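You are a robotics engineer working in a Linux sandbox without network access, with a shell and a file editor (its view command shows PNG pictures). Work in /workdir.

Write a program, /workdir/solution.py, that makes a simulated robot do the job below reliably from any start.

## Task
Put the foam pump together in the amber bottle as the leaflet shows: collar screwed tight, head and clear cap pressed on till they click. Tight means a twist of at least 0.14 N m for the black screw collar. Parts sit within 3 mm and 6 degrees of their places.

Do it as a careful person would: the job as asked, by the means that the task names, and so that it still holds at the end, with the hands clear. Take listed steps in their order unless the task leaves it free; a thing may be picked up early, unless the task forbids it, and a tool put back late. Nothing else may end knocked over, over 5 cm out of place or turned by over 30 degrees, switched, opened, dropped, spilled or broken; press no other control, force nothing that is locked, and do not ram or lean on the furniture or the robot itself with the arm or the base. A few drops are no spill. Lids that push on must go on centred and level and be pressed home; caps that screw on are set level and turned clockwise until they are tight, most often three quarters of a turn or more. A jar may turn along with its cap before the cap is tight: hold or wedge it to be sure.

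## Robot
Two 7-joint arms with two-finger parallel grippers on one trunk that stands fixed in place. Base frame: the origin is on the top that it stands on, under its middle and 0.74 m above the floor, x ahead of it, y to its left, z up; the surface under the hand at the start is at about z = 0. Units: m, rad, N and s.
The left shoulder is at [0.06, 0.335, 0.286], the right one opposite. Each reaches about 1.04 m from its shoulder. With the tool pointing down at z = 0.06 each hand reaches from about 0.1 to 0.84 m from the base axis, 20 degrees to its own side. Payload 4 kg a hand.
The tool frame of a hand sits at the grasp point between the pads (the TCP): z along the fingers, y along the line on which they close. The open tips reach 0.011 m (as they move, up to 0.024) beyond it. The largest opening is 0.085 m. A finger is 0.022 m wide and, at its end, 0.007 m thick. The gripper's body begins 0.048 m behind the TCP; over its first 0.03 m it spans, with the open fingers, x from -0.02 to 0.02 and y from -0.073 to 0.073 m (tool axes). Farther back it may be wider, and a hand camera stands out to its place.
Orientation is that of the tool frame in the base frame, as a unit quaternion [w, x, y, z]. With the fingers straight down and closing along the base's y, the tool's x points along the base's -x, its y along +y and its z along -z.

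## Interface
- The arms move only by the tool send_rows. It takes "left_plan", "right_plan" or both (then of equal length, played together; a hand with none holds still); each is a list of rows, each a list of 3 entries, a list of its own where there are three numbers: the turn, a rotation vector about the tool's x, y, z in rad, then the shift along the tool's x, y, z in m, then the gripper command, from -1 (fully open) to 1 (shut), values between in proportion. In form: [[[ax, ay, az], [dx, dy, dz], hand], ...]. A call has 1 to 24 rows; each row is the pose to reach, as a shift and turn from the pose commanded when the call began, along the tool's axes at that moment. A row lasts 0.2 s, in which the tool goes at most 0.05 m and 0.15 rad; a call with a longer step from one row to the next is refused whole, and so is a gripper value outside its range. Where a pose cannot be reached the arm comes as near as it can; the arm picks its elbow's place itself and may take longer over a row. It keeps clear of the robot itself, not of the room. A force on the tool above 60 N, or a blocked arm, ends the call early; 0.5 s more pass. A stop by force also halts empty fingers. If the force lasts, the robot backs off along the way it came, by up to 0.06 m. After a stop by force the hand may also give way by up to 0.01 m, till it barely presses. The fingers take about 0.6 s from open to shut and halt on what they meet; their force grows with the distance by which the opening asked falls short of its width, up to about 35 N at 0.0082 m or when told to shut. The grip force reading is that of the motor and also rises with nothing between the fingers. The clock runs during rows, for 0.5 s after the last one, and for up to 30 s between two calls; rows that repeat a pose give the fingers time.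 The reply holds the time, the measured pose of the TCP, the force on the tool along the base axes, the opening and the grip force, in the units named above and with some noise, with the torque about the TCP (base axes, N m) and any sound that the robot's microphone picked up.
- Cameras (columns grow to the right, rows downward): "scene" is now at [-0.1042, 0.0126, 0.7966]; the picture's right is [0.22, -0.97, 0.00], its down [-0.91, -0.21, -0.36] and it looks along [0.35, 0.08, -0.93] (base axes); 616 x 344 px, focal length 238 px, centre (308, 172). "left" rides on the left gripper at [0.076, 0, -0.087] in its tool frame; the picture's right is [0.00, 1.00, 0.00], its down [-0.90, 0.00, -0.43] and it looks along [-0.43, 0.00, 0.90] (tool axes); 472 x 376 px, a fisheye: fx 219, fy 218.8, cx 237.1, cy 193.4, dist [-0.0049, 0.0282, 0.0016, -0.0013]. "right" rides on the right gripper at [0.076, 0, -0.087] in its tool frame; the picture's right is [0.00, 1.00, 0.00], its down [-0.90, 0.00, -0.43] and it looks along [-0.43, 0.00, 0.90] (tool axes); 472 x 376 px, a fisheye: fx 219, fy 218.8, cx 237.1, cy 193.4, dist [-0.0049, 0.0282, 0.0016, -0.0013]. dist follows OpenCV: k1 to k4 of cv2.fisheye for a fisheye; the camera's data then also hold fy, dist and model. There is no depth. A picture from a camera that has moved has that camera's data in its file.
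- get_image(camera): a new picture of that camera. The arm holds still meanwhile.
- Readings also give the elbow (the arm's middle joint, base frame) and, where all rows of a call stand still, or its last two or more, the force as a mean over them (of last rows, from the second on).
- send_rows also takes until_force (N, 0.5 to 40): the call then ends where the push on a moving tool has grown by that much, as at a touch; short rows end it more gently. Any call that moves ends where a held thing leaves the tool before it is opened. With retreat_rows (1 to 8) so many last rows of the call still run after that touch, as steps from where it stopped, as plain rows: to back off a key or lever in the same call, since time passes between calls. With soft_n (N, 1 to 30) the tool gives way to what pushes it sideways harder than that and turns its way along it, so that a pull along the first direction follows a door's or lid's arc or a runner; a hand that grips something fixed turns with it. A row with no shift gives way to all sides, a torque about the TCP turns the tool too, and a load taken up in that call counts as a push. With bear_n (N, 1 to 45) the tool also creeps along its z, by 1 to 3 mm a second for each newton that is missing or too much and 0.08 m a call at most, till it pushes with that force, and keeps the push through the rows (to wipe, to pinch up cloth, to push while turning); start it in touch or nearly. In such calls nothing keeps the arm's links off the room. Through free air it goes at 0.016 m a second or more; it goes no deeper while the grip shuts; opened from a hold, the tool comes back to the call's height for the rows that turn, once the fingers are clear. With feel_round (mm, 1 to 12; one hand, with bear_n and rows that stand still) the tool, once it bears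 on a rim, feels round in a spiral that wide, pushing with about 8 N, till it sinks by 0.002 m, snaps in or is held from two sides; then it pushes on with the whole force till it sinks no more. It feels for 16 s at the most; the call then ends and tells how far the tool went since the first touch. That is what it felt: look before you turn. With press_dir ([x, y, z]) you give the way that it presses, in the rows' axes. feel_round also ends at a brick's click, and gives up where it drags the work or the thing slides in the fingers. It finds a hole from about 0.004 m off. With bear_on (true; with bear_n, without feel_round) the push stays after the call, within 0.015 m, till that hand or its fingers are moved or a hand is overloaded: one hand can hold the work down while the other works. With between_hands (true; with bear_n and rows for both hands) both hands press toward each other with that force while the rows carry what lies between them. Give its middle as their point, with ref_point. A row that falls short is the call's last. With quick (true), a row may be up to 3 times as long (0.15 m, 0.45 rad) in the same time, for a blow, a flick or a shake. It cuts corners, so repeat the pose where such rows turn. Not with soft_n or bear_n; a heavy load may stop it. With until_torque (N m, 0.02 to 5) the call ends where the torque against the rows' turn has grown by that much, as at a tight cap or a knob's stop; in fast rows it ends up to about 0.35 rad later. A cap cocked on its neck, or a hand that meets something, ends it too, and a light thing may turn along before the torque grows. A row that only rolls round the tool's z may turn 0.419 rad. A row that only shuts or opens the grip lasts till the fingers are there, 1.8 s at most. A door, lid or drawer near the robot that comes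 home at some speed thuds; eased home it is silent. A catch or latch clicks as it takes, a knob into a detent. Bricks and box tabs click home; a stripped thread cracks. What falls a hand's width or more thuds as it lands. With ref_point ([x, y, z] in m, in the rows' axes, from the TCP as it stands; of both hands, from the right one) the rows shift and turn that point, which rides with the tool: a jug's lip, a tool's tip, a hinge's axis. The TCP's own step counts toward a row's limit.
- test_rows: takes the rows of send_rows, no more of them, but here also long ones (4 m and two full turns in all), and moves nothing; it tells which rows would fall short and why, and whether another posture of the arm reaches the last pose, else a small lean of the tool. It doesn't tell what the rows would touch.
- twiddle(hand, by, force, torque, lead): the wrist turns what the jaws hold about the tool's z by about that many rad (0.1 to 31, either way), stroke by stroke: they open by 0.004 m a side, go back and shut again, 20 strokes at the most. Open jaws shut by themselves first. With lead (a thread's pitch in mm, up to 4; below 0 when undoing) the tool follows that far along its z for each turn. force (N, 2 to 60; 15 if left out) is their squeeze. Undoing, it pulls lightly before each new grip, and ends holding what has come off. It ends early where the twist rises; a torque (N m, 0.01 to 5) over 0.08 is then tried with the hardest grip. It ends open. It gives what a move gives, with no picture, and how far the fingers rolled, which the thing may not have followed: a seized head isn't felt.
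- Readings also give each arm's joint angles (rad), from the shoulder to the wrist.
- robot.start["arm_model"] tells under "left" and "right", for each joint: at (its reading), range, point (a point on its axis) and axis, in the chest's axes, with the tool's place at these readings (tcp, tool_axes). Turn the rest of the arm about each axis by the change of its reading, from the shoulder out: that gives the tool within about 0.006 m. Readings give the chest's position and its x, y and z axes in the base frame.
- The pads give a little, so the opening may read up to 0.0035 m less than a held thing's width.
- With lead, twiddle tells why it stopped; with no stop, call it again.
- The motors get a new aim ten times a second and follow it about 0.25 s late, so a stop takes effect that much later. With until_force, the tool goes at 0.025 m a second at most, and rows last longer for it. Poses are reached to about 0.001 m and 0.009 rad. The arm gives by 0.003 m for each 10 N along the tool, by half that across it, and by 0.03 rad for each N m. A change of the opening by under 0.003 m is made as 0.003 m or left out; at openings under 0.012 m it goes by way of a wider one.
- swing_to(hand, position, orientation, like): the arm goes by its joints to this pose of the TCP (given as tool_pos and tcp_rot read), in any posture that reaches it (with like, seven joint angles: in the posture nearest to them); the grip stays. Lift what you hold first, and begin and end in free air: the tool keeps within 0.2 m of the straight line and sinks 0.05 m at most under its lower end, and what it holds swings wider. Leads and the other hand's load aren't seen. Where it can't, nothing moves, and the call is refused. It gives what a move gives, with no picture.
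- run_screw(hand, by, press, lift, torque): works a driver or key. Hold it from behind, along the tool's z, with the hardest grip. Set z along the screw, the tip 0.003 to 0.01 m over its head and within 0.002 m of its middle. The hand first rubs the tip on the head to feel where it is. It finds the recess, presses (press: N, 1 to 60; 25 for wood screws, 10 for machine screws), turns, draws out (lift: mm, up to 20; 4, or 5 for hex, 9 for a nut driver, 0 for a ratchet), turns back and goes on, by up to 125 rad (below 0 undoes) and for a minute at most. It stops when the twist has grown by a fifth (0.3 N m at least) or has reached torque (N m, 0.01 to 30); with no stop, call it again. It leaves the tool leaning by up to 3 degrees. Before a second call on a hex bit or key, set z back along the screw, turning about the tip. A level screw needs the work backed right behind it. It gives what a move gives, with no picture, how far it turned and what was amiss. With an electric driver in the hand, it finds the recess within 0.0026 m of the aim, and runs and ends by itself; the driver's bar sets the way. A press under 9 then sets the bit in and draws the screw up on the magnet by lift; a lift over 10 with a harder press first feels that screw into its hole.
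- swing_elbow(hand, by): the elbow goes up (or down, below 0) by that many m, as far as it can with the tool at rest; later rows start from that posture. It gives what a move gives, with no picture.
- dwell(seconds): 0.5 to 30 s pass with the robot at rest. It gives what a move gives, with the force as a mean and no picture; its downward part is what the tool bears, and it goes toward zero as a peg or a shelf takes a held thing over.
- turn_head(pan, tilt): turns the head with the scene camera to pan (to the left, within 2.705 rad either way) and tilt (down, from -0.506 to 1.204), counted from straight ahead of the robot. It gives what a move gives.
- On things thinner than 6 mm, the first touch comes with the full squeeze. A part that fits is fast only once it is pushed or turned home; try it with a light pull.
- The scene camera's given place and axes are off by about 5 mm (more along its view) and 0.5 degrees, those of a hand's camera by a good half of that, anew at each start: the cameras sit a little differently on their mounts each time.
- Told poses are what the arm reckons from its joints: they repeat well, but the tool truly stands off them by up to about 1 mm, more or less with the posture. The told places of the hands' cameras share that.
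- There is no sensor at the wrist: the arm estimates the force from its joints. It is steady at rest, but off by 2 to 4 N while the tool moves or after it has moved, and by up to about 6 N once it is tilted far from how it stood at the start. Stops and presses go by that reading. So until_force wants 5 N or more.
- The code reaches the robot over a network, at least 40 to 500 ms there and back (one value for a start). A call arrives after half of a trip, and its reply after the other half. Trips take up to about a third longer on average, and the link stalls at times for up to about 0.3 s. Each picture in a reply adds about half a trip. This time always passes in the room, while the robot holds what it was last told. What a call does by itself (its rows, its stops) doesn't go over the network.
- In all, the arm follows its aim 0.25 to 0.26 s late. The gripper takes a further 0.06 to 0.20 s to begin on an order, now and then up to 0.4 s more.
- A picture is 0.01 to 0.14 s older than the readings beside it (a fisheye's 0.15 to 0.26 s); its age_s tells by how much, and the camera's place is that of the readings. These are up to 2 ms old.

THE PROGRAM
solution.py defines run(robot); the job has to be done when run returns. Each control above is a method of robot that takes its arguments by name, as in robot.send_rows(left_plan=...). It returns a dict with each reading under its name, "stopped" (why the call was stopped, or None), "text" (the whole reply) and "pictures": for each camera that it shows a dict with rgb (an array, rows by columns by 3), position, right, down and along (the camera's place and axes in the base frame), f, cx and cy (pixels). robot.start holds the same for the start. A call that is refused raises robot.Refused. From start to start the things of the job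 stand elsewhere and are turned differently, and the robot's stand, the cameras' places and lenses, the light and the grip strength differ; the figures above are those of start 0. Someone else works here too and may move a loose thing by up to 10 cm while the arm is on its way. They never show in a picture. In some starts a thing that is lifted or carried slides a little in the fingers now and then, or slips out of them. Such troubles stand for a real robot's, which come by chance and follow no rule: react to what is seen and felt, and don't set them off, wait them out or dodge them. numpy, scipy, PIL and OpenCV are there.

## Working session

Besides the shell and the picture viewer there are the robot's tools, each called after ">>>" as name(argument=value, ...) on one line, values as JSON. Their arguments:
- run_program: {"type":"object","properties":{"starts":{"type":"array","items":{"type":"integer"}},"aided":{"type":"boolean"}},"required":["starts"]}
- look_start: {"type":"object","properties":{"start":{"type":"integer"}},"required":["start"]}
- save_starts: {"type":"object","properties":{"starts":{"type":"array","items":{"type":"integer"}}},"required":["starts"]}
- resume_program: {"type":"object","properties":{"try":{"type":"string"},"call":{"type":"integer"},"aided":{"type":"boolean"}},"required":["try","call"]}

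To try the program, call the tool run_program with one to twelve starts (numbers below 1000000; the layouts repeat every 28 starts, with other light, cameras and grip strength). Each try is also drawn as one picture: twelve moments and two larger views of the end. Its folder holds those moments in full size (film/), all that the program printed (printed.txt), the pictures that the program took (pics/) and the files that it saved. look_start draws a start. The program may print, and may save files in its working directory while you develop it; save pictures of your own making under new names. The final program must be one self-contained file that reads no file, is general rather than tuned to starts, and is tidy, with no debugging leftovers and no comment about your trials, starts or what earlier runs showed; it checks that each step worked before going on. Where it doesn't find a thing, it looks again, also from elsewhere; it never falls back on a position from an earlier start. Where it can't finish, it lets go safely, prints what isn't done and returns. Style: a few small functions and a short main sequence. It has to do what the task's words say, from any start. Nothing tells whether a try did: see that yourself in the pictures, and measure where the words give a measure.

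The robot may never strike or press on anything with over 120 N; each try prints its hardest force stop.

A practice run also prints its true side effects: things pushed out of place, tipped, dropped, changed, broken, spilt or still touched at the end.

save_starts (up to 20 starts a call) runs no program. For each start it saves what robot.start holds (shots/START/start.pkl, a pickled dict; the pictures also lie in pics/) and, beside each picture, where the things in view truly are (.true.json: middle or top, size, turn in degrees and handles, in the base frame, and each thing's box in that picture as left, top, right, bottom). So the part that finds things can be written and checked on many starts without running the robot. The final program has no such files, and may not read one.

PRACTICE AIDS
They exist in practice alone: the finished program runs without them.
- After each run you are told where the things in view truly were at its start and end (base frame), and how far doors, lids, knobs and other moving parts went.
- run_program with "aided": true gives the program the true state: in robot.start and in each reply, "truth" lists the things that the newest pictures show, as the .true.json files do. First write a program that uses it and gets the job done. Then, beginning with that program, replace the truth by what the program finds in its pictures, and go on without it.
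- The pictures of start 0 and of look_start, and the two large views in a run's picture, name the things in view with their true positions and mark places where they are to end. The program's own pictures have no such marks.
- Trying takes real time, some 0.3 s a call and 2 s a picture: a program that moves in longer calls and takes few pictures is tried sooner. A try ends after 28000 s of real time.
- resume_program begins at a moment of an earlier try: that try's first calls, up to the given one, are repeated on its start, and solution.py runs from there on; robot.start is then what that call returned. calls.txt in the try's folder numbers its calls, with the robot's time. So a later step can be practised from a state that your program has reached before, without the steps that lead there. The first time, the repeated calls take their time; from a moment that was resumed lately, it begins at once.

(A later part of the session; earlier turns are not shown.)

```bash
cd /workdir && cat src/h_task.py; cat dev/hook.py dev/resume.py dev/aid.py dev/build.sh dev/show.sh
```

```text
# ---------------------------------------------------------------- handling the parts

FIRM = 45.0
SHORT_OF_SEAT = 0.0025
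TIGHT = 0.3
PITCH = 0.003
PECKS = np.vstack([np.zeros(3), 1.3 * MM * heading(around(6)), 2.6 * MM * heading(around(12))])


def arrive(bench, arm, q, thing, tool):
    """Bring an arm near a thing and look; the tool pose follows the thing to where it now shows."""
    last = bench.places[thing]
    bench.go(arm, q)
    confirm(bench, thing, [glance(bench, arm)])
    return bench.places[thing] @ inv(last) @ tool


def pick(bench, part, arm, grasp, q):
    """Take a part and lift it free."""
    arm.grip(grasp.opening)
    bench.park(bench.other(arm))
    tool = arrive(bench, arm, q, part, bench.places[part] @ grasp.tool)
    arm.move(approach(tool))
    if part is SEAL and not arm.move(lifted(tool, -0.01), 0.003, TOUCH) and arm.tool[2, 3] < tool[2, 3] - MM:
        deeper = arm.aim[2, 3] + 0.7 * MM - tool[2, 3]      # just clear of what lies inside the ring
        tool, grasp.tool = lifted(tool, deeper), lifted(grasp.tool, deeper)
    arm.move(tool, 0.004) if part is SEAL else arm.ease(tool)
    arm.grasp = grasp
    if norm(arm.tool[:3, 3] - tool[:3, 3]) < 0.002:
        arm.grip(grasp.band.width - grasp.band.squeeze)
    if not (arm.holding() and arm.width < grasp.band.width + 0.003):
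        arm.grip(grasp.opening)
        arm.move(approach(tool))
        raise Trouble("the fingers did not get hold of it")
    arm.part, rise = part, bench.lift(part)
    del bench.places[part]
    arm.move(lifted(arm.aim, rise), 0.008)


def let_go(arm):
    """Open the fingers and draw them back along themselves."""
    arm.part = None
    arm.grip(arm.grasp.opening)
    arm.move(arm.aim @ pose(-0.045 * Z), 0.008)


def set_down(bench, arm, stances=(True, False)):
    """Put what the arm holds on a free place on the table, standing if it can, else lying."""
    plan = next(filter(None, (bench.plan_set_down(arm, arm.part, arm.grasp, standing) for standing in stances)), None)
    require(plan, "there is no way to set it down")
    bench.send(arm, plan[1])
    arm.move(lifted(plan[2] @ arm.grasp.tool, -MM), 0.003, TOUCH)
    bench.places[arm.part] = plan[2]
    let_go(arm)


def fetch(bench, part):
    """The arm that holds the part so that it can go in; a part that lies awkwardly is first set down in a better way."""
    for _ in range(3):
        if not (part in bench.places and bench.on_bottle(part)):
            locate(bench, part)
        plan = bench.plan_direct(part)
        if plan:
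            pick(bench, part, *plan[1:])
            return plan[1]
        plan, standing = next(((plan, standing) for standing in (True, False) for plan in [bench.plan_shift(part, standing)] if plan), (None, None))
        require(plan, "neither hand can get at it")
        pick(bench, part, *plan[1:])
        set_down(bench, plan[1], [standing])
    raise Trouble("it keeps lying awkwardly")


def feel_in(arm, tool, pecks):
    """Lower the held part till the tool is at this pose; where it is stopped, lift it a little and try beside. Tell how short it stays."""
    centre, least, peck, height = np.zeros(3), np.inf, 0, arm.aim[2, 3] - tool[2, 3]
    while peck < pecks:
        aim = pose(centre + PECKS[peck]) @ tool
        arm.move(lifted(aim, height))
        arm.move(lifted(aim, -0.002), 0.003, 2 * TOUCH if arm.part is HEAD else TOUCH)
        short = arm.tool[2, 3] - tool[2, 3]
        if short < SHORT_OF_SEAT:
            break
        if short < least - 0.002:
            centre, least, peck = centre + PECKS[peck], short, 0
        peck, height = peck + 1, short + 0.002
        arm.move(lifted(aim, height))
    return short


def turn_toward(frame, other):
    """The turn about its z that brings a frame nearest to another."""
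    axes = frame[:3, :3].T @ other[:3, :3]
    return np.arctan2(axes[1, 0] - axes[0, 1], axes[0, 0] + axes[1, 1])


def release_pose(bench, arm, lookers):
    """The tool's pose for letting go of the held part, from fresh views of it and of the bottle."""
    part, views = arm.part, [view_of(bench, picture_of(bench, own.side), own, loaded=False) for own in lookers]
    check_hold(bench, arm, views)
    confirm(bench, BOTTLE, views, moved(arm.tool @ inv(arm.grasp.tool), part.solids))
    seat = lifted(bench.places[BOTTLE], part.seat) @ turn(Z, turn_toward(bench.places[BOTTLE], arm.aim @ inv(arm.grasp.tool)))
    above = release_height(part, arm.grasp.band.width, arm.grasp.tool, bench.stack(), 0)
    return lifted(seat @ arm.grasp.tool, part.proud + min(above, part.drop))


def lower(bench, arm):
    """Bring the held part down into its place, looking again each time that it is held up."""
    lookers, hover = watchers(bench, arm), arm.aim[2, 3]
    tool = release_pose(bench, arm, lookers)
    for pecks in (1, 7, len(PECKS)):
        if pecks > 1:
            with suppress(Trouble):
                tool = release_pose(bench, arm, lookers)
        short = feel_in(arm, tool, pecks)
        if short < SHORT_OF_SEAT:
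            return
    if short > 0.008:      # any deeper, it might take along what it is stuck on
        arm.move(lifted(arm.aim, hover - arm.aim[2, 3]), 0.008)
        raise Trouble("it does not go in")


def put(bench, arm):
    """Carry the held part over the bottle, feel it into its place and let go; if it slips there, it may be in all the same."""
    part, plan = arm.part, bench.plan_put(arm, arm.part, arm.grasp)
    require(plan, "the hand can't bring it to the bottle")
    bench.send(arm, plan[1])
    arm.clicked = bench.other(arm).clicked = False
    try:
        lower(bench, arm)
    except Trouble:
        if arm.part:
            raise
    if arm.part is SEAL:      # sliding deeper frees the inner finger if the ring clings to it
        arm.part = None
        arm.grip(0.0135)
        arm.move(lifted(arm.tool, -0.015), 0.002, 30)
    let_go(arm)
    bench.fitted[part] = part.seat + part.proud


def grip_height(bench):
    return bench.fitted[COLLAR] + 0.009 + tip_reach(0.047)


def screw_tight(bench):
    """Hold the bottle with one hand and turn the collar with the other until it resists."""
    plan = bench.plan_hold(grip_height(bench))
    require(plan, "neither hand can hold the bottle")
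    _, holder, q, tool = plan
    holder.grip(OPEN)
    bench.park(bench.other(holder))
    tool = arrive(bench, holder, q, BOTTLE, tool)
    holder.move(approach(tool))
    try:
        require(holder.ease(tool), "the hand met something on its way to the bottle")
        holder.grip(0.047)
        require(0.052 < holder.width < 0.06, "the fingers missed the bottle")
        require(any(twist_collar(bench, bench.other(holder)) for _ in range(5)), "it does not get tight")
    finally:
        holder.grip(OPEN)
        holder.move(approach(tool), 0.008)


def twist_collar(bench, arm):
    """Turn the collar on by one series of strokes; tell whether it got tight."""
    plan = bench.plan_above(arm, grip_height(bench), bench.other(arm).balls())
    require(plan, "the hand can't get above the collar")
    arm.grip(0.07)
    tool = arrive(bench, arm, plan[2], BOTTLE, plan[3])
    arm.move(lifted(tool, 0.04))
    try:
        require(arm.ease(tool), "the hand met something on its way to the collar")
        arm.read(bench.robot.twiddle(hand=arm.side, by=20, force=20, torque=TIGHT, lead=PITCH / MM))
        bench.fitted[COLLAR] = max(COLLAR.seat, bench.fitted[COLLAR] - PITCH * arm.reply["fingers rolled"] / (2 * np.pi))
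        return "torque asked for" in str(arm.reply["stopped"])
    finally:
        arm.grip(0.07)
        arm.move(lifted(arm.aim, 0.05), 0.008)


def press_home(bench, part):
    """Press on the top of a part with the closed fingers until it clicks, keeping the tips from straying as the arm gives."""
    plan = best_of((bench.plan_above(arm, part.seat + part.height + tip_reach(0)) for arm in bench.arms), 2)
    require(plan, "neither hand can get above it")
    _, arm, q, tool = plan
    arm.grip(0)
    bench.park(bench.other(arm))
    tool = arrive(bench, arm, q, BOTTLE, tool)
    arm.move(lifted(tool, 0.015))
    way, unloaded = [arm.aim], arm.force[2]
    while len(way) < 25 and not bench.clicked() and arm.force[2] - unloaded < FIRM:
        stray = ((arm.tool - tool) @ [0, 0, tip_reach(0), 1])[:3] * [1, 1, 0]
        way.append(pose(-1.3 * stray * (arm.force[2] - unloaded > 3) - 0.002 * Z) @ arm.aim)
        arm.move(way[-1])
    arm.move(way[0], 0.004)
    arm.move(lifted(tool, 0.04))


def recover(bench, part, afresh):
    """Take stock after a trouble: find the bottle again and see whether the part has stayed on it; to start afresh, set it down."""
    locate(bench, BOTTLE)
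    if bench.holder() and afresh:
        set_down(bench, bench.holder())
    if bench.on_bottle(part):
        with suppress(Trouble):
            inspect(bench, part)


def add(bench, part):
    """Get one part into its place and make it fast, starting over where a step fails."""
    for attempt in range(8):
        try:
            if attempt:
                recover(bench, part, attempt % 2 == 0)
            if part not in bench.fitted:
                put(bench, bench.holder() or fetch(bench, part))
                inspect(bench, part)
            if part.proud:
                screw_tight(bench) if part is COLLAR else press_home(bench, part)
                bench.fitted[part] = part.seat
                require(inspect(bench, part) < 0.003, "it is not home")
            return
        except Trouble as trouble:
            print(f"{part.name}: {trouble}")
    raise Trouble(f"gave up on the {part.name}")


def withdraw(bench):
    """Let go of everything and take both hands away."""
    for arm in bench.arms:
        with suppress(Trouble):
            if arm.part:
                set_down(bench, arm)
        with suppress(Trouble):
            if arm in bench.parking:
                bench.park(arm)


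def run(robot):
    bench, missing = Bench(robot), list(PARTS)
    try:
        for arm in bench.arms:
            calibrate(arm, robot.start["pictures"][arm.side])
        scan_room(bench)
        for arm in bench.arms:
            bench.choose_parking(arm)
        survey(bench)
        while missing:
            add(bench, missing[0])
            del missing[0]
    except Trouble as trouble:
        print(trouble)
    withdraw(bench)
    print("Not done: " + ", ".join(part.name for part in missing) if missing else "The pump is put together.")

# ---- dev hook: logs beliefs against the truth and keeps replayable records
import pickle, time, traceback, os, zlib
np.set_printoptions(precision=3, suppress=True, linewidth=200)
LOG, RECORDS, TRUTH, STATE = [], [], {}, dict(call=0, t=0., depth=0, bench=None)
SHORT = {t.name: k for k, t in dict(seal=SEAL, barrel=BARREL, spring=SPRING, piston=PISTON, collar=COLLAR, gauze=GAUZE, head=HEAD, cap=CAP, bottle=BOTTLE, board=BOARD, leaflet=LEAFLET).items()}
def log(*a):
    LOG.append('%4d %5.0f ' % (STATE['call'], STATE['t']) + ' ' * STATE['depth'] + ' '.join(map(str, a)))
    with open('log.txt', 'a') as f: f.write(LOG[-1] + '\n')
def mm(v): return '[' + ' '.join('%.1f' % (1000 * x) for x in np.ravel(v)) + ']'
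class Spy:
    def __init__(s, robot): s.r, s.start, s.Refused = robot, robot.start, robot.Refused; s.note(robot.start)
    def note(s, rep):
        STATE['t'] = rep.get('t', STATE['t'])
        for t in rep.get('truth') or []:
            if t['name'] in NAMES and t['centre'][2] < 0.7:
                old = TRUTH.get(t['name']); TRUTH[t['name']] = t
                b = STATE['bench']; held = b and any(a.part is NAMES[t['name']] or norm(a.tool[:3, 3] - t['centre']) < .08 and a.grasp and a.holding() for a in b.arms)
                if old and not held and norm(np.subtract(old['centre'], t['centre'])) > 0.0025: log('  TRUTH moved', SHORT[t['name']], old['centre'], '->', t['centre'], 'tilt', t['tilt'])
    def __getattr__(s, name):
        def call(**k):
            try: rep = getattr(s.r, name)(**k)
            except s.r.Refused as e: STATE['call'] += 1; log('  refused', name, str(e)[:100]); raise
            STATE['call'] += 1; s.note(rep)
            if rep.get('stopped') and 'until_force' not in k or rep.get('stopped') and 'changed by' not in rep['stopped']: log('  STOP', name, rep['stopped'][:200])
            for a in STATE['bench'].arms if STATE['bench'] and 'left_tool_pos' in rep else []:
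                t = a.part and next((t for t in rep.get('truth') or [] if t['name'] == a.part.name), None)
                if t:
                    rot = Rotation.from_quat(np.roll(rep[a.side + '_tcp_rot'], -1)).as_matrix()
                    now = np.r_[(np.array(t['centre']) - rep[a.side + '_tool_pos']) @ rot]
                    if STATE.get('hold') and STATE['hold'][0] is a.grasp and norm(now - STATE['hold'][1]) > .0022:
                        log('  SLID', SHORT[a.part.name], mm(now - STATE['hold'][1]), 'up in tool', rot[2], 'tilt', t['tilt'], 'w', rep[a.side + '_grip_width'], 'in', name); STATE['hold'] = None
                    if not STATE.get('hold') or STATE['hold'][0] is not a.grasp: STATE['hold'] = (a.grasp, now)
            if rep.get('heard'): log('  heard', rep['heard'])
            if name == 'twiddle': log('  twiddle', {a: b for a, b in rep.items() if not a.startswith(('left', 'right', 'chest', 'head', 'text', 'pictures', 'truth'))}, rep[k['hand'] + '_tool_pos'], '|', [l for l in rep['text'].split('\n') if not l.startswith(('left', 'right', 'chest', 'head', 't:'))])
            return rep
        return call
def off(thing, place):
    t = TRUTH.get(thing.name)
    if not t or place is None: return '?'
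    if thing in (BOARD, LEAFLET): return mm((place[:3, 3] - t['centre'])[:2])
    mid = (place @ [0.0035 * (thing is HEAD), 0, thing.height / 2, 1])[:3]
    return mm(mid - t['centre']) + ' tilt %.0f/%d' % (np.degrees(np.arccos(np.clip(place[2, 2], -1, 1))), t['tilt'])
_view_init = View.__init__
def view_init(s, picture, balls, arm=None): _view_init(s, picture, balls, arm); s.raw = (picture, balls, arm and arm.side)
View.__init__ = view_init
PICS = {}
def packed(a):
    if isinstance(a, View): return ('view', packed(a.raw[0]), *a.raw[1:], a.frame.copy())
    if isinstance(a, dict) and 'rgb' in a:
        PICS.setdefault(id(a), (a, len(PICS))); return ('pic', PICS[id(a)][1])
    if isinstance(a, Thing): return ('thing', a.name)
    if isinstance(a, Arm): return ('arm', a.side)
    if isinstance(a, Bench): return ('bench', snapshot(a))
    if isinstance(a, Grasp): return ('grasp', dict(vars(a), band=dict(vars(a.band))))
    if isinstance(a, list): return ('list', [packed(x) for x in a])
    return ('raw', a)
def snapshot(b):
    out = {k: v for k, v in vars(b).items() if k not in ('robot', 'arms', 'places', 'fitted', 'parking', 'clues')}
    out.update(room=list(b.room), places={k.name: v for k, v in b.places.items()}, fitted={k.name: v for k, v in b.fitted.items()}, parking={a.side: q for a, q in b.parking.items()},
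        arms=[dict({k: v for k, v in vars(a).items() if k not in ('robot', 'chain', 'reply', 'clues')}, part=a.part and a.part.name, grasp=a.grasp and dict(vars(a.grasp), band=vars(a.grasp.band)), low=a.chain.low.copy(), high=a.chain.high.copy()) for a in b.arms])
    return out
FINDS = []
_convincing = convincing
def convincing(thing, find):
    if not FINDS or FINDS[-1] is not find: FINDS.append(find)
    return _convincing(thing, find)
def traced(name, after=None, keep=False, before=None):
    fn = globals()[name]
    def wrapper(*a, **k):
        if isinstance(a[0], Bench): STATE['bench'] = a[0]
        names = ' '.join(SHORT[x.name] if isinstance(x, Thing) else x.side if isinstance(x, Arm) else '' for x in a).strip()
        if keep: RECORDS.append(dict(fn=name, call=STATE['call'], args=[packed(x) for x in (a if isinstance(a[0], Bench) else (STATE['bench'], *a))], kw=k, truth=dict(TRUTH)))
        if not after: log(name, names, before(*a) if before else '')
        STATE['depth'] += 1; t0 = time.process_time(); n = len(FINDS); res = 'RAISED'
        try: res = fn(*a, **k); return res
        except Trouble as e:
            if not getattr(e, 'logged', 0): log('TROUBLE', e); e.logged = 1
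            raise
        finally:
            STATE['depth'] -= 1
            if after: log(name, names, '->', bool(res) if name == 'spot' else '', ' '.join('q%.2f/%d' % (f.quality, f.length) for f in FINDS[n:]), after(*a), 'cpu %.1f' % (time.process_time() - t0))
    globals()[name] = wrapper
def grasp_text(b, part, arm, g, q):
    T = b.places[part] @ g.tool
    return 'w%.1f ' % (1000 * g.band.width) + 'g%.1f tilt%4.0f vert%3.0f h%3.0f op%2.0f' % (g.cost, np.degrees(np.arctan2(-g.tool[2, 0], -g.tool[2, 2])), np.degrees(np.arccos(min(1, -T[2, 2]))), 1000 * (g.tool @ [0, 0, tip_reach(g.band.width) - .01, 1])[2], 1000 * (g.opening - g.band.width) / 2)
for _n in ('survey', 'locate', 'set_down', 'put', 'inspect', 'screw_tight', 'twist_collar', 'press_home', 'recover', 'withdraw'): traced(_n)
traced('add', keep=True)
traced('watchers', lambda b, a: 'parked' if b.parked(b.other(a)) else '')
traced('pick', before=grasp_text)
traced('scan_room', lambda b: ' '.join(off(t, b.places.get(t)) for t in (BOTTLE, BOARD)))
traced('refit', lambda b, t, *a: off(t, b.places[t]) + ' yaw %.1f' % np.degrees(np.arctan2(*b.places[t][1::-1, 0])), True)
traced('spot', lambda b, t, *a: off(t, FINDS[-1].place), True)
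traced('confirm', lambda b, t, *a: off(t, b.places.get(t)), True)
traced('straighten', lambda b, v: off(BOARD, b.places[BOARD]) + ' ' + ' '.join('%s %d %s' % (a.side, sum(x.arm is a for x in v), np.degrees(Rotation.from_matrix(a.camera_error[:3, :3]).as_rotvec()).round(2)) for a in b.arms), True)
traced('check_hold', lambda b, arm, *a: off(arm.part, arm.tool @ inv(arm.grasp.tool)), True)
def fitted_text(b, t, *a):
    f = FOUND[-1]; return 'q%.2f/%d ' % (f.quality, f.length) + off(t, f.place) + ' true %s' % (TRUTH.get(t.name) or {}).get('centre')
FOUND = []
_spot_fitted = spot_fitted
def spot_fitted(*a): FOUND.append(_spot_fitted(*a)); return FOUND[-1]
traced('spot_fitted', fitted_text, True)
_move = Arm.move
def move(s, target, step=0.02, touch=None, **k):
    ok = _move(s, target, step, touch, **k)
    if touch or not ok or s.opening == 0 and s.force[2] > 3: log('  move', s.side, 'touch', touch, ok, 'at', mm(s.tool[:3, 3]), 'short', mm(s.tool[:3, 3] - target[:3, 3]), 'F', s.force, 'w', mm(s.width))
    return ok
Arm.move = move
_grip = Arm.grip
def grip(s, opening): _grip(s, opening); log('  grip', s.side, mm(opening), '->', mm(s.width), 'gf', s.reply[s.side + '_grasp_force'], 'F', s.force)
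Arm.grip = grip
def logged_swing(self, q, halvings=3):
    q0 = self.q
    try: ok = _swing(self, q, halvings)
    except Trouble:
        log('STOPPED swing', self.side, q0, q, self.chain.forward(np.array([q0, q]))[0][:, :3, 3]); raise
    if halvings == 3 and not ok: log('  swing astray', self.side, q0, q, 'got', self.q)
    return ok
Arm.swing = logged_swing
_run = run
def run(robot):
    try: _run(Spy(robot))
    except Exception: log(traceback.format_exc()); print(traceback.format_exc()[-700:])
    log('END cpu %.0f' % time.process_time())
    print('calls', STATE['call'], 't', STATE['t'], 'cpu %.0f' % time.process_time())
    pics = [dict(p, rgb=cv2.imencode('.png', np.asarray(p['rgb']))[1]) for p, _ in PICS.values()]
    pickle.dump(dict(records=RECORDS, pics=pics, start={k: v for k, v in robot.start.items() if k != 'pictures'}), open('records.pkl', 'wb'))

# ---- dev: go on from an 'add' record of one of the runs listed in dev/resume.txt
_fresh = run
def run(robot):
    import pickle
    if robot.start.get("t", 9) < 1: return _fresh(robot)
    best = (9, None, None)
    for name in open('/workdir/dev/resume.txt').read().split():
        d = pickle.load(open(f'/workdir/runs/{name}/records.pkl', 'rb'))
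        for rec in d['records']:
            if rec['fn'] == 'add':
                miss = max(np.abs(a['q'] - robot.start[a['side'] + '_joint angles']).max() for a in rec['args'][0][1]['arms'])
                if miss < best[0]: best = (miss, rec, d['start'])
    miss, rec, start = best
    robot.start.update({k: start[k] for k in ('arm_model', 'chest position')})
    b, snap = Bench(robot), rec['args'][0][1]
    for k, v in snap.items():
        if k not in ('places', 'fitted', 'parking', 'arms'): setattr(b, k, v)
    b.places = {NAMES[k]: v for k, v in snap['places'].items()}; b.fitted = {NAMES[k]: v for k, v in snap['fitted'].items()}
    b.parking = {a: snap['parking'][a.side] for a in b.arms}
    for a, d in zip(b.arms, snap['arms']):
        d = dict(d); a.chain.low, a.chain.high = d.pop('low'), d.pop('high'); vars(a).update(d); a.part = a.grasp = None
    STATE['call'] = rec['call']; TRUTH.update(rec['truth']); STATE['bench'] = b; log('RESUMED miss', miss)
    missing = PARTS[PARTS.index(NAMES[rec['args'][1][1]]):]
    if 'EXPERIMENT' in globals(): return EXPERIMENT(b, robot)
    try:
        while missing:
            add(b, missing[0]); del missing[0]
    except Trouble as trouble: print(trouble)
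    withdraw(b)
    print('missing', [p.name for p in missing])

# ---- dev aids
NAMES = {t.name: t for t in PARTS + [BOTTLE, BOARD, LEAFLET]}
def true_pose(t, head=None):
    thing = NAMES[t['name']]; c = np.array(t['centre']); yaw = np.radians(t['yaw']); tilt = np.radians(t['tilt'])
    if thing in (BOARD, LEAFLET, BOTTLE): return pose(c * [1, 1, 0]) @ turn(Z, yaw)
    if t['tilt'] < 3: F = turn(Z, yaw)
    elif t['tilt'] > 170: F = turn(Z, yaw + np.pi / 2 * (thing is HEAD)) @ turn(X, np.pi)
    elif thing is HEAD:
        h = yaw - np.pi / 2 if head is None else head
        F = turn(Z, h) @ turn(Y, tilt) @ turn(Z, np.sign(np.sin(yaw - h)) * np.radians(66))
    else: F = turn(Z, 0. if head is None else head) @ turn(Y, tilt)
    return pose(c) @ F @ pose(-thing.height / 2 * Z - 0.0035 * X * (thing is HEAD))
def true_room(bench, board):
    B = abs(board[1, 0]) < 0.9
    bench.furnish(turn(Z, np.pi / 4) @ pose([0.126, -0.211, 0]) if B else pose([0.336, 0.2, 0]))
def true_bench(robot, truth, heads={}):
    bench = Bench(robot)
    for t in truth:
        if t['centre'][2] < 0.5 and t['name'] in NAMES: bench.places[NAMES[t['name']]] = true_pose(t, heads.get(t['name']))
    if BOARD not in bench.places:
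        s, g = bench.places[SEAL], bench.places[SPRING]
        bench.places[BOARD] = pose((s @ [0.105, 0.04, 0, 1])[:3] * [1, 1, 0], s[:3, :3])
    for part in (SEAL, SPRING, GAUZE):
        bench.places.setdefault(part, bench.places[BOARD] @ pose(MM * np.array(STATIONS[part])))
    true_room(bench, bench.places[BOARD])
    for arm in bench.arms: bench.choose_parking(arm)
    return bench
def said(rep):
    extra = {k: v for k, v in rep.items() if not k.startswith(('left', 'right', 'chest', 'head', 'text', 'pictures', 'truth', 'stopped')) and k != 't'}
    lines = [l for l in rep['text'].split('\n') if not l.startswith(('left', 'right', 'chest', 'head', 't:', 'stopped'))]
    if extra or lines: print('   TEXT:', ' | '.join(lines), extra)
_swing = Arm.swing
def logged_swing(self, q, halvings=3):
    q0 = self.q
    try: ok = _swing(self, q, halvings)
    except Trouble:
        tl = self.chain.forward(np.array([q0, q]))[0]
        print('STOPPED swing', self.side, np.round(q0, 2), np.round(q, 2), np.round(tl[:, :3, 3], 3)); raise
    if halvings == 3 and (not ok or VERBOSE): print('swing', ok, self.side, np.round(q0, 2).tolist(), np.round(q, 2).tolist(), 'got', np.round(self.q, 2).tolist(), np.round(self.tool[:3, 3], 3), self.reply['t'])
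    return ok
Arm.swing = logged_swing
VERBOSE = False
#!/bin/bash
# usage: dev/build.sh [extra files appended]
cd /workdir && cat src/[a-z]_*.py "$@" > solution.py
#!/bin/bash
# dev/show.sh run from to : compact log
awk -v a=${2:-0} -v b=${3:-9999} '$1>=a && $1<=b' /workdir/runs/$1/log.txt | grep -v "refit\| let_go\| locate \| inspect " | sed -E 's/ cpu [0-9.]+//; s/-> None//; s/^ *([0-9]+) +[0-9]+ /\1/; s/ +/ /g; s/F \[[^]]* ([-0-9.]+) ?\]/Fz \1/' | cut -c1-${4:-150}
```

```bash
cd /workdir && cat src/d_vision.py; cat dev/rep.py
```

```text
# ---------------------------------------------------------------- seeing

BLURS = (3.0, 1.2, 0.0)


def blurred(image, sigma):
    return cv2.GaussianBlur(np.float32(image), (0, 0), sigma) if sigma else np.float32(image)


def sample(image, pixels):
    return cv2.remap(image, pixels, None, cv2.INTER_LINEAR)


def edge_maps(rgb):
    """Edges as (cos, sin) of twice their direction, strong and faint ones alike, at each of the blurs."""
    smooth = blurred(rgb, 0.7)
    dx, dy = cv2.Scharr(smooth, -1, 1, 0), cv2.Scharr(smooth, -1, 0, 1)
    power = (dx * dx + dy * dy).sum(2)
    scale = cv2.dilate(power, np.ones((5, 5))) + 5 * np.median(power[power > 0])
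    edges = np.dstack([(dx * dx - dy * dy).sum(2), 2 * (dx * dy).sum(2)]) / scale[..., None]
    return {blur: blurred(edges, blur) * np.float32(np.hypot(1, blur)) for blur in BLURS}


class View:
    """One picture with its camera, its colours as against the table's, its edges and how far the robot lets it see."""

    def __init__(self, picture, balls, arm=None):
        axes = Rotation.from_matrix(np.column_stack([picture[key] for key in ("right", "down", "along")])).as_matrix()
        self.arm, self.lens = arm, picture.get("dist")
        self.frame = pose(picture["position"], axes) @ (arm.camera_error if arm else np.eye(4))
        self.focal, self.centre = np.array([picture["f"], picture.get("fy", picture["f"])]), np.array([picture["cx"], picture["cy"]]) - 0.5
        tone = np.log(np.float32(picture["rgb"]) + 12)
        self.edges, self.glitter = edge_maps(picture["rgb"]), np.clip(cv2.cornerMinEigenVal(tone.mean(2), 5) / 0.015, 0, 1)
        flat = (np.dstack(np.meshgrid(np.arange(0, tone.shape[1], 2), np.arange(0, tone.shape[0], 2))) + 0.01 - self.centre) / self.focal
        angles = np.linspace(0, 1.5, 300)
        angle = np.interp(norm(flat, axis=-1, keepdims=True), self.bent(angles), angles)
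        self.rays = np.dstack([unit(flat) * np.sin(angle), np.cos(angle)])
        self.free = np.where(angle[..., 0] < 1.02, np.float32(9), 0)
        for ball in carry(inv(self.frame), balls):
            along, square = self.rays @ ball[:3], ball[:3] @ ball[:3] - ball[3] ** 2
            hit = along > np.sqrt(square) if square > 0 else along > 9
            self.free[hit] = np.minimum(self.free[hit], along[hit] - ball[3] / 2)
        red, green, blue = cv2.split(blurred(tone, 0.7))
        hues = np.dstack([red - green, blue - green, (red + green + blue) / 3])
        ground = np.stack(np.meshgrid(np.arange(0, 0.5, 0.01), np.arange(-0.5, 0.5, 0.01), [0]), -1).reshape(-1, 3)
        ground = ground[self.sees(ground, self.free)]
        tints = sample(blurred(hues, 2), self.pixels(ground)[None])[0] if len(ground) else hues[0]
        self.hues = hues - np.median(tints[np.argsort(tints[:, 0] - tints[:, 1] - 0.05 * tints[:, 2])[:1 + len(tints) // 3]], 0)

    @property
    def eye(self):
        return self.frame[:3, 3]

    def within(self, frame):
        """This view with its camera counted from another frame."""
        self.frame = inv(frame) @ self.frame
        return self

    def bent(self, angle):
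        return np.tan(np.minimum(angle, 1.5)) if self.lens is None else angle * np.polyval([*self.lens[::-1], 1], angle * angle)

    def pixels(self, points, frame=np.eye(4)):
        """Where the points of a frame, or of a stack of frames, fall in the picture."""
        local = carry(inv(self.frame) @ frame, points)
        across = np.hypot(local[..., 0], local[..., 1]) + 1e-9
        return np.float32(local[..., :2] * (self.bent(np.arctan2(across, local[..., 2])) / across)[..., None] * self.focal + self.centre)

    def depth(self, solids):
        """How far each ray runs free, at half the picture's size."""
        depth = self.free.copy()
        for frame, half in moved(inv(self.frame), solids):
            middle, size = frame[:3, 3], norm(np.where(np.isinf(half), 0, half))
            near = self.rays @ middle > np.sqrt(middle @ middle - size ** 2) if norm(middle) > size else depth > 0
            depth[near] = np.minimum(depth[near], first_hit(np.zeros(3), self.rays[near], [(frame, half)]))
        return depth

    def sees(self, points, depth):
        column, row = np.int32(np.clip(self.pixels(points) / 2 + 1.5, 0, np.add(depth.shape[::-1], 1))).T
        return np.pad(depth, 1)[row, column] > norm(points - self.eye, axis=1) - 0.008

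    def share(self, colour):
        """How much each pixel looks like a colour, from 0 to 1."""
        if colour not in COLOURS:
            return self.glitter if colour == "glitter" else np.full_like(self.glitter, 0.4)
        low, high = np.float32(COLOURS[colour]).T
        return np.exp(-np.square((self.hues - np.clip(self.hues, low, high)) / np.float32([0.02, 0.04, 0.15])).sum(2))


def edges_of(frame, half, eye, step):
    """Points along the rims and flanks of a rod or the edges of a block: place, tangent times length, inward direction."""
    spaced = [np.linspace(-1, 1, 2 * int(min(size, 1) / step) + 5)[1::2, None] for size in 2 * half]
    if np.isinf(half[1]):
        radial, local = heading(around(int(6.3 * half[0] / step) + 8)), (eye - frame[:3, 3]) @ frame[:3, :3]
        lines = [(half[0] * radial + end * half[2] * Z, 2 * np.pi * half[0] * np.cross(Z, radial)) for end in (-1, 1)]
        swing = np.arccos(min(1, half[0] / norm(local[:2])))
        lines += [(half[0] * heading(np.arctan2(local[1], local[0]) + side * swing) + spaced[2] * half[2] * Z, 2 * half[2] * Z) for side in (-1, 1)]
    else:
        lines = [(np.roll([0, *corner], k) * half + spaced[k] * np.roll(X, k) * half, 2 * np.roll(X, k) * half)
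                 for k in range(3) for corner in itertools.product((-1, 1), repeat=2)]
    points, tangents = np.vstack([line for line, _ in lines]), np.vstack([0 * line + way / len(line) for line, way in lines])
    return carry(frame, points), tangents @ frame[:3, :3].T, -points @ frame[:3, :3].T


class Match:
    """Rates poses of one thing by how well its outline meets the edges and colours of one view."""

    def __init__(self, thing, view, others, close=[]):
        """The other solids hide it roughly; close ones, which it may stand in, hide it exactly."""
        self.thing, self.view, self.others, self.close = thing, view, others, close
        self.depth = cv2.erode(view.depth(others), np.ones((3, 3)))
        share = view.share(thing.colour)
        if thing is CAP:      # it tints the table blue and makes wood look like the table
            covered = cv2.resize(np.float32(view.depth(others) < view.depth(TABLE)), share.shape[::-1])
            share = np.maximum(share, covered * view.share("table"))
        self.shares = {blur: blurred(share, blur) for blur in BLURS}

    def against(self, ground):
        """The depths of only those rays that end on the ground."""
        bare = cv2.erode(np.uint8(self.view.depth(ground) < np.minimum(self.view.depth(self.others) + 0.001, 1.5)), np.ones((5, 5)))
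        return self.depth * bare

    def outline(self, place, blur):
        """What is seen of the outline: points just inside and outside it, lengths in pixels, and where the thing's colour ends."""
        thing, eye = self.thing, carry(inv(place), self.view.eye[None])[0]
        pixel = norm(eye) / self.view.focal[0]
        step = max((2 + 1.5 * blur) * pixel, max(half[np.isfinite(half)].max() for _, half in thing.solids) / 25)
        pieces = [edges_of(frame, half, eye, step) for frame, half in [*thing.solids, *thing.holes]]
        points, tangents, inward = map(np.vstack, zip(*pieces))
        solid = np.arange(len(points)) < sum(len(piece[0]) for piece in pieces[:len(thing.solids)])
        span = norm(points - eye, axis=1)
        rays = (points - eye) / span[:, None]
        seen = first_hit(eye, rays, thing.solids + moved(inv(place), self.close)) > span - 0.0015
        seen &= self.view.sees(carry(place, points), self.depth)
        normals = np.cross(tangents, rays) + 1e-12
        lengths = norm(normals, axis=1) / span * self.view.focal[0] * np.where(solid, 1, 0.5)
        normals = unit(normals) * (np.sign((normals * inward).sum(1)) * span * (1.5 + blur / 2) / self.view.focal[0])[:, None]
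        sides = np.array([points + normals, points - normals])[:, seen]
        inner, outer = (self.coloured(eye, unit(side - eye)) for side in sides)
        return np.vstack(np.where((outer > inner)[:, None], sides[::-1], sides)), lengths[seen], inner != outer

    def coloured(self, eye, rays):
        """Which rays meet the thing where it has its colour: the gauze has pale ends."""
        span = first_hit(eye, rays, self.thing.solids)
        return (span < 8) & (norm((eye + span[:, None] * rays)[:, :2], axis=1) >= 0.98 * GAUZE.solids[0][1][0] * (self.thing is GAUZE))

    def rate(self, outline, places, blur):
        points, lengths, border = outline
        if not len(points):
            return np.zeros(len(places))
        inner, outer = np.split(self.view.pixels(points, places), 2, 1)
        dx, dy = np.moveaxis(inner - outer, -1, 0)
        cos, sin = np.moveaxis(sample(self.view.edges[blur], (inner + outer) / 2), -1, 0)
        edge = np.clip((cos * (dx * dx - dy * dy) + 2 * sin * dx * dy) / (dx * dx + dy * dy + 1e-9), -0.3, 1)
        colour = sample(self.shares[blur], inner) - 0.5 * sample(self.shares[blur], outer) - 0.25
        edgy, tinted = {SPRING: (0, 1), GAUZE: (0.5, 1)}.get(self.thing, (1, 1 if blur else 0.2))
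        return (edgy * (edge - 0.15) + tinted * colour * border) @ lengths


def climb(rate, spread, rounds=6, count=90):
    """The best-rated vector near zero, by drawing tries and narrowing in on the better ones; also what spread is left."""
    mean, shape = 0 * spread, np.diag(spread)
    for _ in range(rounds):
        draws = random.standard_normal((count // 2, len(shape))) @ shape
        draws = np.vstack([draws, -draws])
        best = draws[np.argsort(-rate(mean + draws))[:count // 9]]
        mean, shape = mean + best.mean(0), np.linalg.qr(np.vstack([0.45 * shape, 0.85 * best / np.sqrt(len(best))]), "r")
    return mean


def nudge(change, pivot=np.zeros(3)):
    """Rigid moves from shifts and turns about a point."""
    return pose(pivot + change[..., :3], Rotation.from_rotvec(change[..., 3:]).as_matrix()) @ pose(-pivot)


@dataclass
class Find:
    place: np.ndarray
    score: float              # grows with the length of outline that the pictures bear out
    length: float             # of the outline that should be seen, in pixels
    misses: list = ()         # how far beside this place each view shows it

    @property
    def quality(self):
        return self.score / (self.length + 20)


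def fit(matches, place, spread, ground=[], blurs=BLURS, rounds=6):
    """Refine a pose that may be off by the given shifts and turns; with ground, the thing tends to come to rest on it."""
    thing = matches[0].thing
    for stage, blur in enumerate(blurs):
        outlines, middle = [match.outline(place, blur) for match in matches], carry(place, thing.middle[None])[0]
        length, support = sum(outline[1].sum() for outline in outlines), nearby(ground, middle, 2 * thing.size + 0.04) * (thing in PARTS)

        def likeness(places):
            return sum(match.rate(outline, places, blur) for match, outline in zip(matches, outlines))

        def sunk(places):
            return np.maximum(0, -distance(carry(places, thing.skin), support).min(1)) if support else np.zeros(1)

        def rate(changes):
            places = nudge(changes, middle) @ place
            return likeness(places) - bool(support) * length * 30 / (1 + blur) * (changes[:, 2] + 3 * sunk(places))
        place = nudge(climb(rate, np.multiply(spread, 0.4 ** stage), rounds), middle) @ place
    return Find(place, (likeness(place[None]) - 100 * length * np.maximum(0, sunk(place[None]) - 0.004))[0], length)


def triangulate(matches, place, doubt):
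    """Shift a pose toward the lines of sight on which the views show the thing, as far as the doubt along each axis allows."""
    weight, pull, sights = np.diag(1 / np.square(doubt)), np.zeros(3), []
    for match in matches:
        find, ray = fit([match], place, [0.0015] * 3 + [0] * 3, blurs=BLURS[1:]), unit(middle_of(match.thing, place) - match.view.eye)
        across, shift = (np.eye(3) - np.outer(ray, ray)) * (find.quality > 0.1), (find.place - place)[:3, 3]
        trust = across * min(1, find.score / 40) / 0.0007 ** 2
        weight, pull, sights = weight + trust, pull + trust @ shift, sights + [(find.score, find.length, across, shift)]
    move, (scores, lengths, _, _) = np.linalg.solve(weight, pull), zip(*sights)
    return Find(pose(move) @ place, sum(scores), sum(lengths), [across @ (shift - move) for *_, across, shift in sights])


def line_up(views, find):
    """Take out each camera's own small error, so that all views show a find just where it is."""
    for view, miss in zip(views, find.misses):
        view.within(pose(miss))


def seeds(matches, centre, radius, ground):
    """Spots over which the views agree on the thing's colour against the bare ground."""
    thing = matches[0].thing
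    steps = np.arange(-radius, radius, max(thing.size / 15, 0.003))
    spots = np.stack(np.meshgrid(centre[0] + steps, centre[1] + steps, [0]), -1).reshape(-1, 3)
    votes, depths = np.zeros(len(spots)), [match.against(ground) if thing in PARTS else match.depth for match in matches]
    for height in (0.05, 0.06) if thing is CAP else (0.01, 0.02, 0.03) if thing in PARTS else [np.clip(thing.middle[2], 0, 0.05)]:
        points = spots + height * Z
        seen = [match.view.sees(points, depth) for match, depth in zip(matches, depths)]
        shares = [sample(match.shares[BLURS[1]], match.view.pixels(points).reshape(len(steps), -1, 2)).ravel() for match in matches]
        votes = np.maximum(votes, np.multiply(seen, shares).sum(0) / (np.sum(seen, 0) + 1))
    allowed = (distance(spots, ground) < 0.002) & (norm((spots - centre)[:, :2], axis=1) < radius)
    votes = allowed * blurred((votes * allowed).reshape(len(steps), -1), 0.5 * thing.size / (steps[1] - steps[0])).ravel()
    least = 0.25 * votes.max()
    while votes.max() > least:
        spot = spots[votes.argmax()]
        votes[norm(spots - spot, axis=1) < (max(1.7 * thing.size, 0.02) if thing in PARTS else thing.size)] = 0
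        yield spot


def stances(thing):
    """The ways a thing may stand or lie with its middle over the origin."""
    if thing not in PARTS:
        ways = turn(Z, around(1 if thing.name == BOTTLE.name else 24))
    else:
        rolls = [turn(Z, roll) for roll in ((-1.2, 1.2) if thing is HEAD else (0,))]
        ways = [flip @ turn(Z, yaw) for flip in (np.eye(4), turn(X, np.pi))[:1 + (thing is not CAP)] for yaw in around(8 if thing is HEAD else 1)]
        ways += [turn(Z, yaw) @ turn(Y, 0.28) for yaw in around(8) if thing in (SEAL, COLLAR, CAP)]
        ways += [turn(Z, yaw) @ lying(thing) @ roll for yaw in around(16) for roll in rolls]
    return [pose(-carry(way, thing.middle[None])[0] * [1, 1, 0]) @ way for way in ways]


def settled(thing, place, ground):
    """The pose raised or lowered till the thing touches the table or the board."""
    skin = carry(place, thing.skin)
    floor = np.where(distance(skin * [1, 1, 0] + 0.005 * Z, ground) < 0, 0.009, 0)
    return lifted(place, np.max(floor - skin[:, 2])) if thing in PARTS else place


def rested(thing, place, ground):
    """A found pose put right: standing or lying flat where it nearly does, and on the ground where it nearly touches it."""
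    for up, least in [(Z, 0.99), (-Z, 0.99)] + [([-0.4, side, 0], 0.93) for side in (-0.917, 0.917) if thing is HEAD]:
        if place[2, :3] @ up > least:
            place = nudge(np.r_[0, 0, 0, np.cross(place[:3, :3] @ up, Z)], middle_of(thing, place)) @ place
    return settled(thing, place, ground) if abs(settled(thing, place, ground) - place).max() < 0.004 else place


def middle_of(thing, place):
    return carry(place, thing.middle[None])[0]


def freedom(thing, shift, angle):
    """How a thing at rest may be off: parts in any way, the others only along the table."""
    return [shift, shift, 0.4 * shift, angle, angle, angle] if thing in PARTS else [shift, shift, 0, 0, 0, angle * (thing.name != BOTTLE.name)]


def best_finds(finds, count):
    return sorted(finds, key=lambda find: -find.score)[:count]


def search(matches, centre, radius, ground, count=5, blurs=BLURS):
    """The best find of a thing on the ground within a circle."""
    thing, rough = matches[0].thing, []
    reach, coarse = max(0.3 * thing.size, 0.005), BLURS[thing in PARTS]
    for spot in itertools.islice(seeds(matches, centre, radius, ground), count):
        near = sorted(matches, key=lambda match: norm(match.view.eye - spot) - match.view.sees(spot[None] + 0.02 * Z, match.depth)[0])[:3]
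        rough += [fit(near, settled(thing, pose(spot) @ stance, ground), [reach, reach, 0, 0, 0, 0.12], blurs=(coarse, blurs[-1]), rounds=3)
                  for stance in stances(thing)]
    finds = best_finds([fit(matches, settled(thing, find.place, ground), freedom(thing, 0.6 * reach, 0.1), ground, (coarse, *blurs[1:]))
                        for find in best_finds(rough, 8)], 2) or [Find(np.eye(4), 0, 0)]
    if thing is HEAD:
        finds = best_finds([fit(matches, finds[0].place @ turn(Z, roll), freedom(thing, MM, 0.05), ground, BLURS[1:], 2) for roll in around(24)], 2)
    return best_finds([fit(matches, find.place, freedom(thing, 0.3 * reach, 0.05), ground, blurs[1:]) for find in finds], 1)[0]
"""Replay of records: load(run) -> list of records; args(rec) rebuilds bench and views with the current sources."""
import sys, pickle, time, glob, os
exec(''.join(open(f).read() for f in sorted(glob.glob('/workdir/src/[a-z]_*.py'))) + open('/workdir/dev/aid.py').read())
np.set_printoptions(precision=3, suppress=True, linewidth=170)
SHORT = {t.name: k for k, t in dict(seal=SEAL, barrel=BARREL, spring=SPRING, piston=PISTON, collar=COLLAR, gauze=GAUZE, head=HEAD, cap=CAP, bottle=BOTTLE, board=BOARD, leaflet=LEAFLET).items()}
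class R: pass
def mm(v): return '[' + ' '.join('%.1f' % (1000 * x) for x in np.ravel(v)) + ']'
def grasp_of(d):
    b = d.get('band') or dict(low=0, width=d['width'])
    return Grasp(d['tool'], min((x for p in PARTS for x in p.bands), key=lambda x: abs(x.low - b['low']) + abs(x.width - b['width'])), d['opening'], d['cost'])
class Run:
    def __init__(s, name):
        s.dir = name if os.path.isdir(name) else glob.glob(f'/workdir/runs/{name}')[0]; s.name = os.path.basename(s.dir)
        d = pickle.load(open(s.dir + '/records.pkl', 'rb')); s.records, s.pics, s.start = d['records'], d['pics'], d['start']
    def pic(s, i): return dict(s.pics[i], rgb=cv2.imdecode(s.pics[i]['rgb'], 1))
    def bench(s, snap):
        r = R(); r.start = s.start; b = Bench(r)
        for k, v in snap.items():
            if k not in ('places', 'fitted', 'parking', 'arms'): setattr(b, k, v)
        b.places = {NAMES[k]: v for k, v in snap['places'].items()}; b.fitted = {NAMES[k]: v for k, v in snap['fitted'].items()}
        b.parking = {a: snap['parking'][a.side] for a in b.arms if a.side in snap['parking']}
        for a, d in zip(b.arms, snap['arms']):
            d = dict(d); a.chain.low, a.chain.high = d.pop('low'), d.pop('high'); vars(a).update(d)
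            a.shunned = list(getattr(a, 'shunned', [])); a.part = NAMES.get(a.part); a.grasp = a.grasp and grasp_of(a.grasp)
        return b
    def args(s, rec):
        box = []
        def un(a):
            k = a[0]
            if k == 'view':
                p = un(a[1]); side = a[3] if isinstance(a[3], (str, type(None))) else next((x.side for x in box[0].arms if np.allclose(x.camera_error, a[3])), None); v = View(p, a[2], side and box[0].arms[side == 'right']); v.rgb = p['rgb']; v.frame = a[4] if len(a) > 4 else v.frame; return v
            if k == 'pic': return s.pic(a[1])
            if k == 'thing': return NAMES[a[1]]
            if k == 'arm': return box[0].arms[a[1] == 'right']
            if k == 'bench': box.append(s.bench(a[1])); return box[0]
            if k == 'grasp': return grasp_of(a[1])
            if k == 'list': return [un(x) for x in a[1]]
            return a[1]
        return [un(a) for a in rec['args']]
    def of(s, fn, thing=None):
        return [r for r in s.records if r['fn'] == fn and (thing is None or subject(r) is thing)]
    def at(s, call, fn=None): return next(r for r in s.records if r['call'] == call and fn in (None, r['fn']))
def subject(rec):
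    for a in rec['args']:
        if a[0] == 'thing': return NAMES[a[1]]
    return next((NAMES[a['part']] for a in rec['args'][0][1]['arms'] if a['part']), None)
def off(thing, place, truth):
    t = truth.get(thing.name)
    if not t or place is None: return '?'
    mid = (place @ [0.0035 * (thing is HEAD), 0, thing.height / 2, 1])[:3]
    return mm(mid - t['centre']) + ' tilt %.0f/%d' % (np.degrees(np.arccos(np.clip(place[2, 2], -1, 1))), t['tilt'])
def overlay(view, items, centre=None, half=50, scale=3, rgb=None):
    rgb = view.rgb if rgb is None else rgb
    if centre is None: x0, y0, w, h = 0, 0, rgb.shape[1], rgb.shape[0]
    else: u = view.pixels(np.array([centre]))[0]; x0, y0, w, h = int(u[0]) - half, int(u[1]) - half, 2 * half, 2 * half
    im = cv2.warpAffine(np.ascontiguousarray(rgb[:, :, ::-1]), np.array([[scale, 0, -x0 * scale], [0, scale, -y0 * scale]], float), (int(w * scale), int(h * scale)), flags=cv2.INTER_CUBIC)
    im = (255 * (im / 255.) ** .8).astype(np.uint8)
    for k, (thing, place) in enumerate(items):
        pts = Match(thing, view, []).outline(place, 0.)[0]
        if not len(pts): continue
        a, b = np.split(view.pixels(pts, place), 2)
        for u in ((a + b) / 2 - [x0, y0]) * scale: cv2.circle(im, (int(u[0] * 16), int(u[1] * 16)), 10, [(0, 255, 0), (255, 0, 255), (0, 255, 255)][k % 3], -1, cv2.LINE_AA, 4)
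    return im
def sheet(ims, cols, out='/tmp/m.png'):
    ims = ims + [0 * ims[0]] * (-len(ims) % cols); cv2.imwrite(out, np.vstack([np.hstack(ims[k:k + cols]) for k in range(0, len(ims), cols)]))
def label(im, s): cv2.putText(im, s, (3, 13), 0, 0.45, (0, 255, 255), 1); return im
```

```bash
cd /workdir && grep -n "add barrel" runs/064_start45/log.txt | head; dev/show.sh 064_start45 0 9999 170 | awk '/add barrel/{p=1} p' | head -70; ls runs/064_start45; cat runs/064_start45/printed.txt | tail -20
```

```text
37:  71   214 add barrel 
71add barrel 
77 spot barrel -> True q0.25/932 [-0.9 -0.4 0.6] tilt 81/81
77 pick barrel left w39.0 g4.4 tilt -75 vert 16 h110 op 9
78 grip left [57.0] -> [57.1] gf 0.2 Fz 2.6
84 confirm barrel -> q0.30/487 [-0.9 -0.8 0.6] tilt 81/81
86 move left touch 6.0 True at [95.7 -162.4 44.5] short [0.2 -0.2 -0.3] Fz 3.8 w [57.1]
87 grip left [34.0] -> [38.9] gf 17.4 Fz 4.
88 put left 
89 STOP swing_to stopped (left hand): the held thing left the tool; the commanded pose is now the measured one
89 SLID barrel [206.8 -171.7 789.9] up in tool [ 0.061 0.121 -0.991] tilt 38 w 0.034 in swing_to
89 heard thud
89 STOPPED swing left [ 1.117 1.04 -1.052 1.51 1.065 1.417 1.614] [ 1.238 0.706 -0.992 1.386 0.484 1.452 1.535] [[ 0.096 -0.163 0.086]
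89 TROUBLE it slipped out of the fingers
89 recover barrel 
90 TRUTH moved barrel [-0.238, -0.058, -0.602] -> [-0.196, -0.288, -0.728] tilt 81
90 heard thud
94 spot bottle -> True q0.36/1339 [0.6 0.5 -0.5] tilt 0/0
99 spot barrel -> False q0.00/0 [387.5 91.9 800.0] tilt 0/81
103 spot barrel -> False q-0.05/355 [296.1 345.2 740.0] tilt 81/81
109 spot barrel -> False q-0.05/246 [413.2 84.3 746.9] tilt 80/81
113 spot barrel -> False q0.10/332 [347.1 345.1 741.0] tilt 82/81
117 spot barrel -> False q0.02/399 [430.9 119.8 741.4] tilt 83/81
121 spot barrel -> False q-0.00/594 [491.6 -120.2 741.6] tilt 83/81
127 spot barrel -> False q0.05/329 [341.7 332.1 773.9] tilt 42/81
132 spot barrel -> False q0.00/367 [254.6 645.0 787.0] tilt 180/81
144 spot barrel -> False q-0.10/48 [390.9 93.5 800.0] tilt 0/81
148 spot barrel -> False q0.02/504 [809.7 -178.4 736.8] tilt 78/81
157 spot barrel -> False q0.00/344 [655.8 608.8 736.5] tilt 82/81
163 spot barrel -> False q0.00/0 [388.4 91.6 800.0] tilt 0/81
168 spot barrel -> False q0.00/0 [388.9 93.0 800.0] tilt 0/81
172 spot barrel -> False q0.00/0 [388.5 92.2 800.0] tilt 0/81
176 spot barrel -> False q0.00/0 [388.6 92.5 800.0] tilt 0/81
180 spot barrel -> False q0.00/0 [387.8 91.7 800.0] tilt 0/81
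180 TROUBLE the pump barrel is nowhere to be seen
180 recover barrel 
188 spot bottle -> True q0.44/1206 [-0.8 0.3 -0.5] tilt 0/0
194 spot barrel -> False q0.01/402 [318.8 194.6 751.4] tilt 91/81
198 spot barrel -> False q0.00/366 [164.7 319.9 787.0] tilt 180/81
203 spot barrel -> False q-0.02/248 [442.1 -148.6 696.0] tilt 22/81
209 spot barrel -> False q0.01/150 [218.6 247.5 776.3] tilt 38/81
213 spot barrel -> False q-0.02/295 [388.9 95.4 800.0] tilt 0/81
217 spot barrel -> False q-0.02/431 [453.9 -155.9 699.7] tilt 72/81
222 spot barrel -> False q0.02/381 [371.1 470.2 787.0] tilt 180/81
228 spot barrel -> False q0.00/372 [244.9 658.2 788.6] tilt 168/81
244 spot barrel -> True q0.21/18 [760.9 39.9 740.0] tilt 81/81
249 spot barrel -> False q0.06/16 [386.2 96.9 800.0] tilt 0/81
253 spot barrel -> False q0.03/555 [809.4 -177.6 741.0] tilt 82/81
263 spot barrel -> False q0.02/355 [610.9 616.0 750.0] tilt 93/81
269 spot barrel -> True q0.31/72 [789.5 719.1 750.7] tilt 94/81
274 spot barrel -> False q0.00/0 [388.1 92.8 800.0] tilt 0/81
279 spot barrel -> False q0.00/0 [387.6 93.5 800.0] tilt 0/81
284 spot barrel -> False q0.04/401 [629.9 678.0 775.6] tilt 39/81
288 spot barrel -> False q0.00/0 [388.4 92.8 800.0] tilt 0/81
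294 spot barrel -> False q0.00/0 [388.0 92.7 800.0] tilt 0/81
294 TROUBLE the pump barrel is nowhere to be seen
294 recover barrel 
302 spot bottle -> True q0.34/1308 [-0.3 -0.5 -0.5] tilt 0/0
308 spot barrel -> False q0.00/0 [388.7 92.6 800.0] tilt 0/81
312 spot barrel -> False q-0.01/372 [287.7 333.2 745.1] tilt 88/81
317 spot barrel -> False q-0.02/354 [327.1 163.1 744.1] tilt 90/81
322 spot barrel -> False q0.05/104 [255.8 250.5 787.3] tilt 180/81
326 spot barrel -> False q0.08/362 [375.2 151.4 750.6] tilt 92/81
333 spot barrel -> False q-0.02/625 [540.1 -121.5 742.2] tilt 84/81
338 spot barrel -> False q0.04/387 [608.1 431.3 742.8] tilt 85/81
345 spot barrel -> False q0.07/381 [296.5 650.2 787.0] tilt 180/81
356 spot barrel -> False q0.02/429 [935.8 86.6 728.8] tilt 96/81
360 spot barrel -> False q0.07/510 [718.2 -178.9 740.6] tilt 80/81
371 spot barrel -> False q0.00/0 [388.2 93.2 800.0] tilt 0/81
377 spot barrel -> False q0.00/0 [388.1 93.8 800.0] tilt 0/81
382 spot barrel -> False q0.04/230 [238.8 707.6 778.9] tilt 33/81
calls.txt
film
film.png
log.txt
pics
printed.txt
records.pkl
solution.py
pump barrel: it slipped out of the fingers
pump barrel: the pump barrel is nowhere to be seen
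pump barrel: the pump barrel is nowhere to be seen
pump barrel: the pump barrel is nowhere to be seen
pump barrel: the pump barrel is nowhere to be seen
pump barrel: the pump barrel is nowhere to be seen
pump barrel: the pump barrel is nowhere to be seen
pump barrel: the pump barrel is nowhere to be seen
gave up on the pump barrel
Not done: pump barrel, pump spring, teal piston, black screw collar, yellow gauze insert, white pump head, clear dust cap
calls 816 t 2575.4 cpu 533
```

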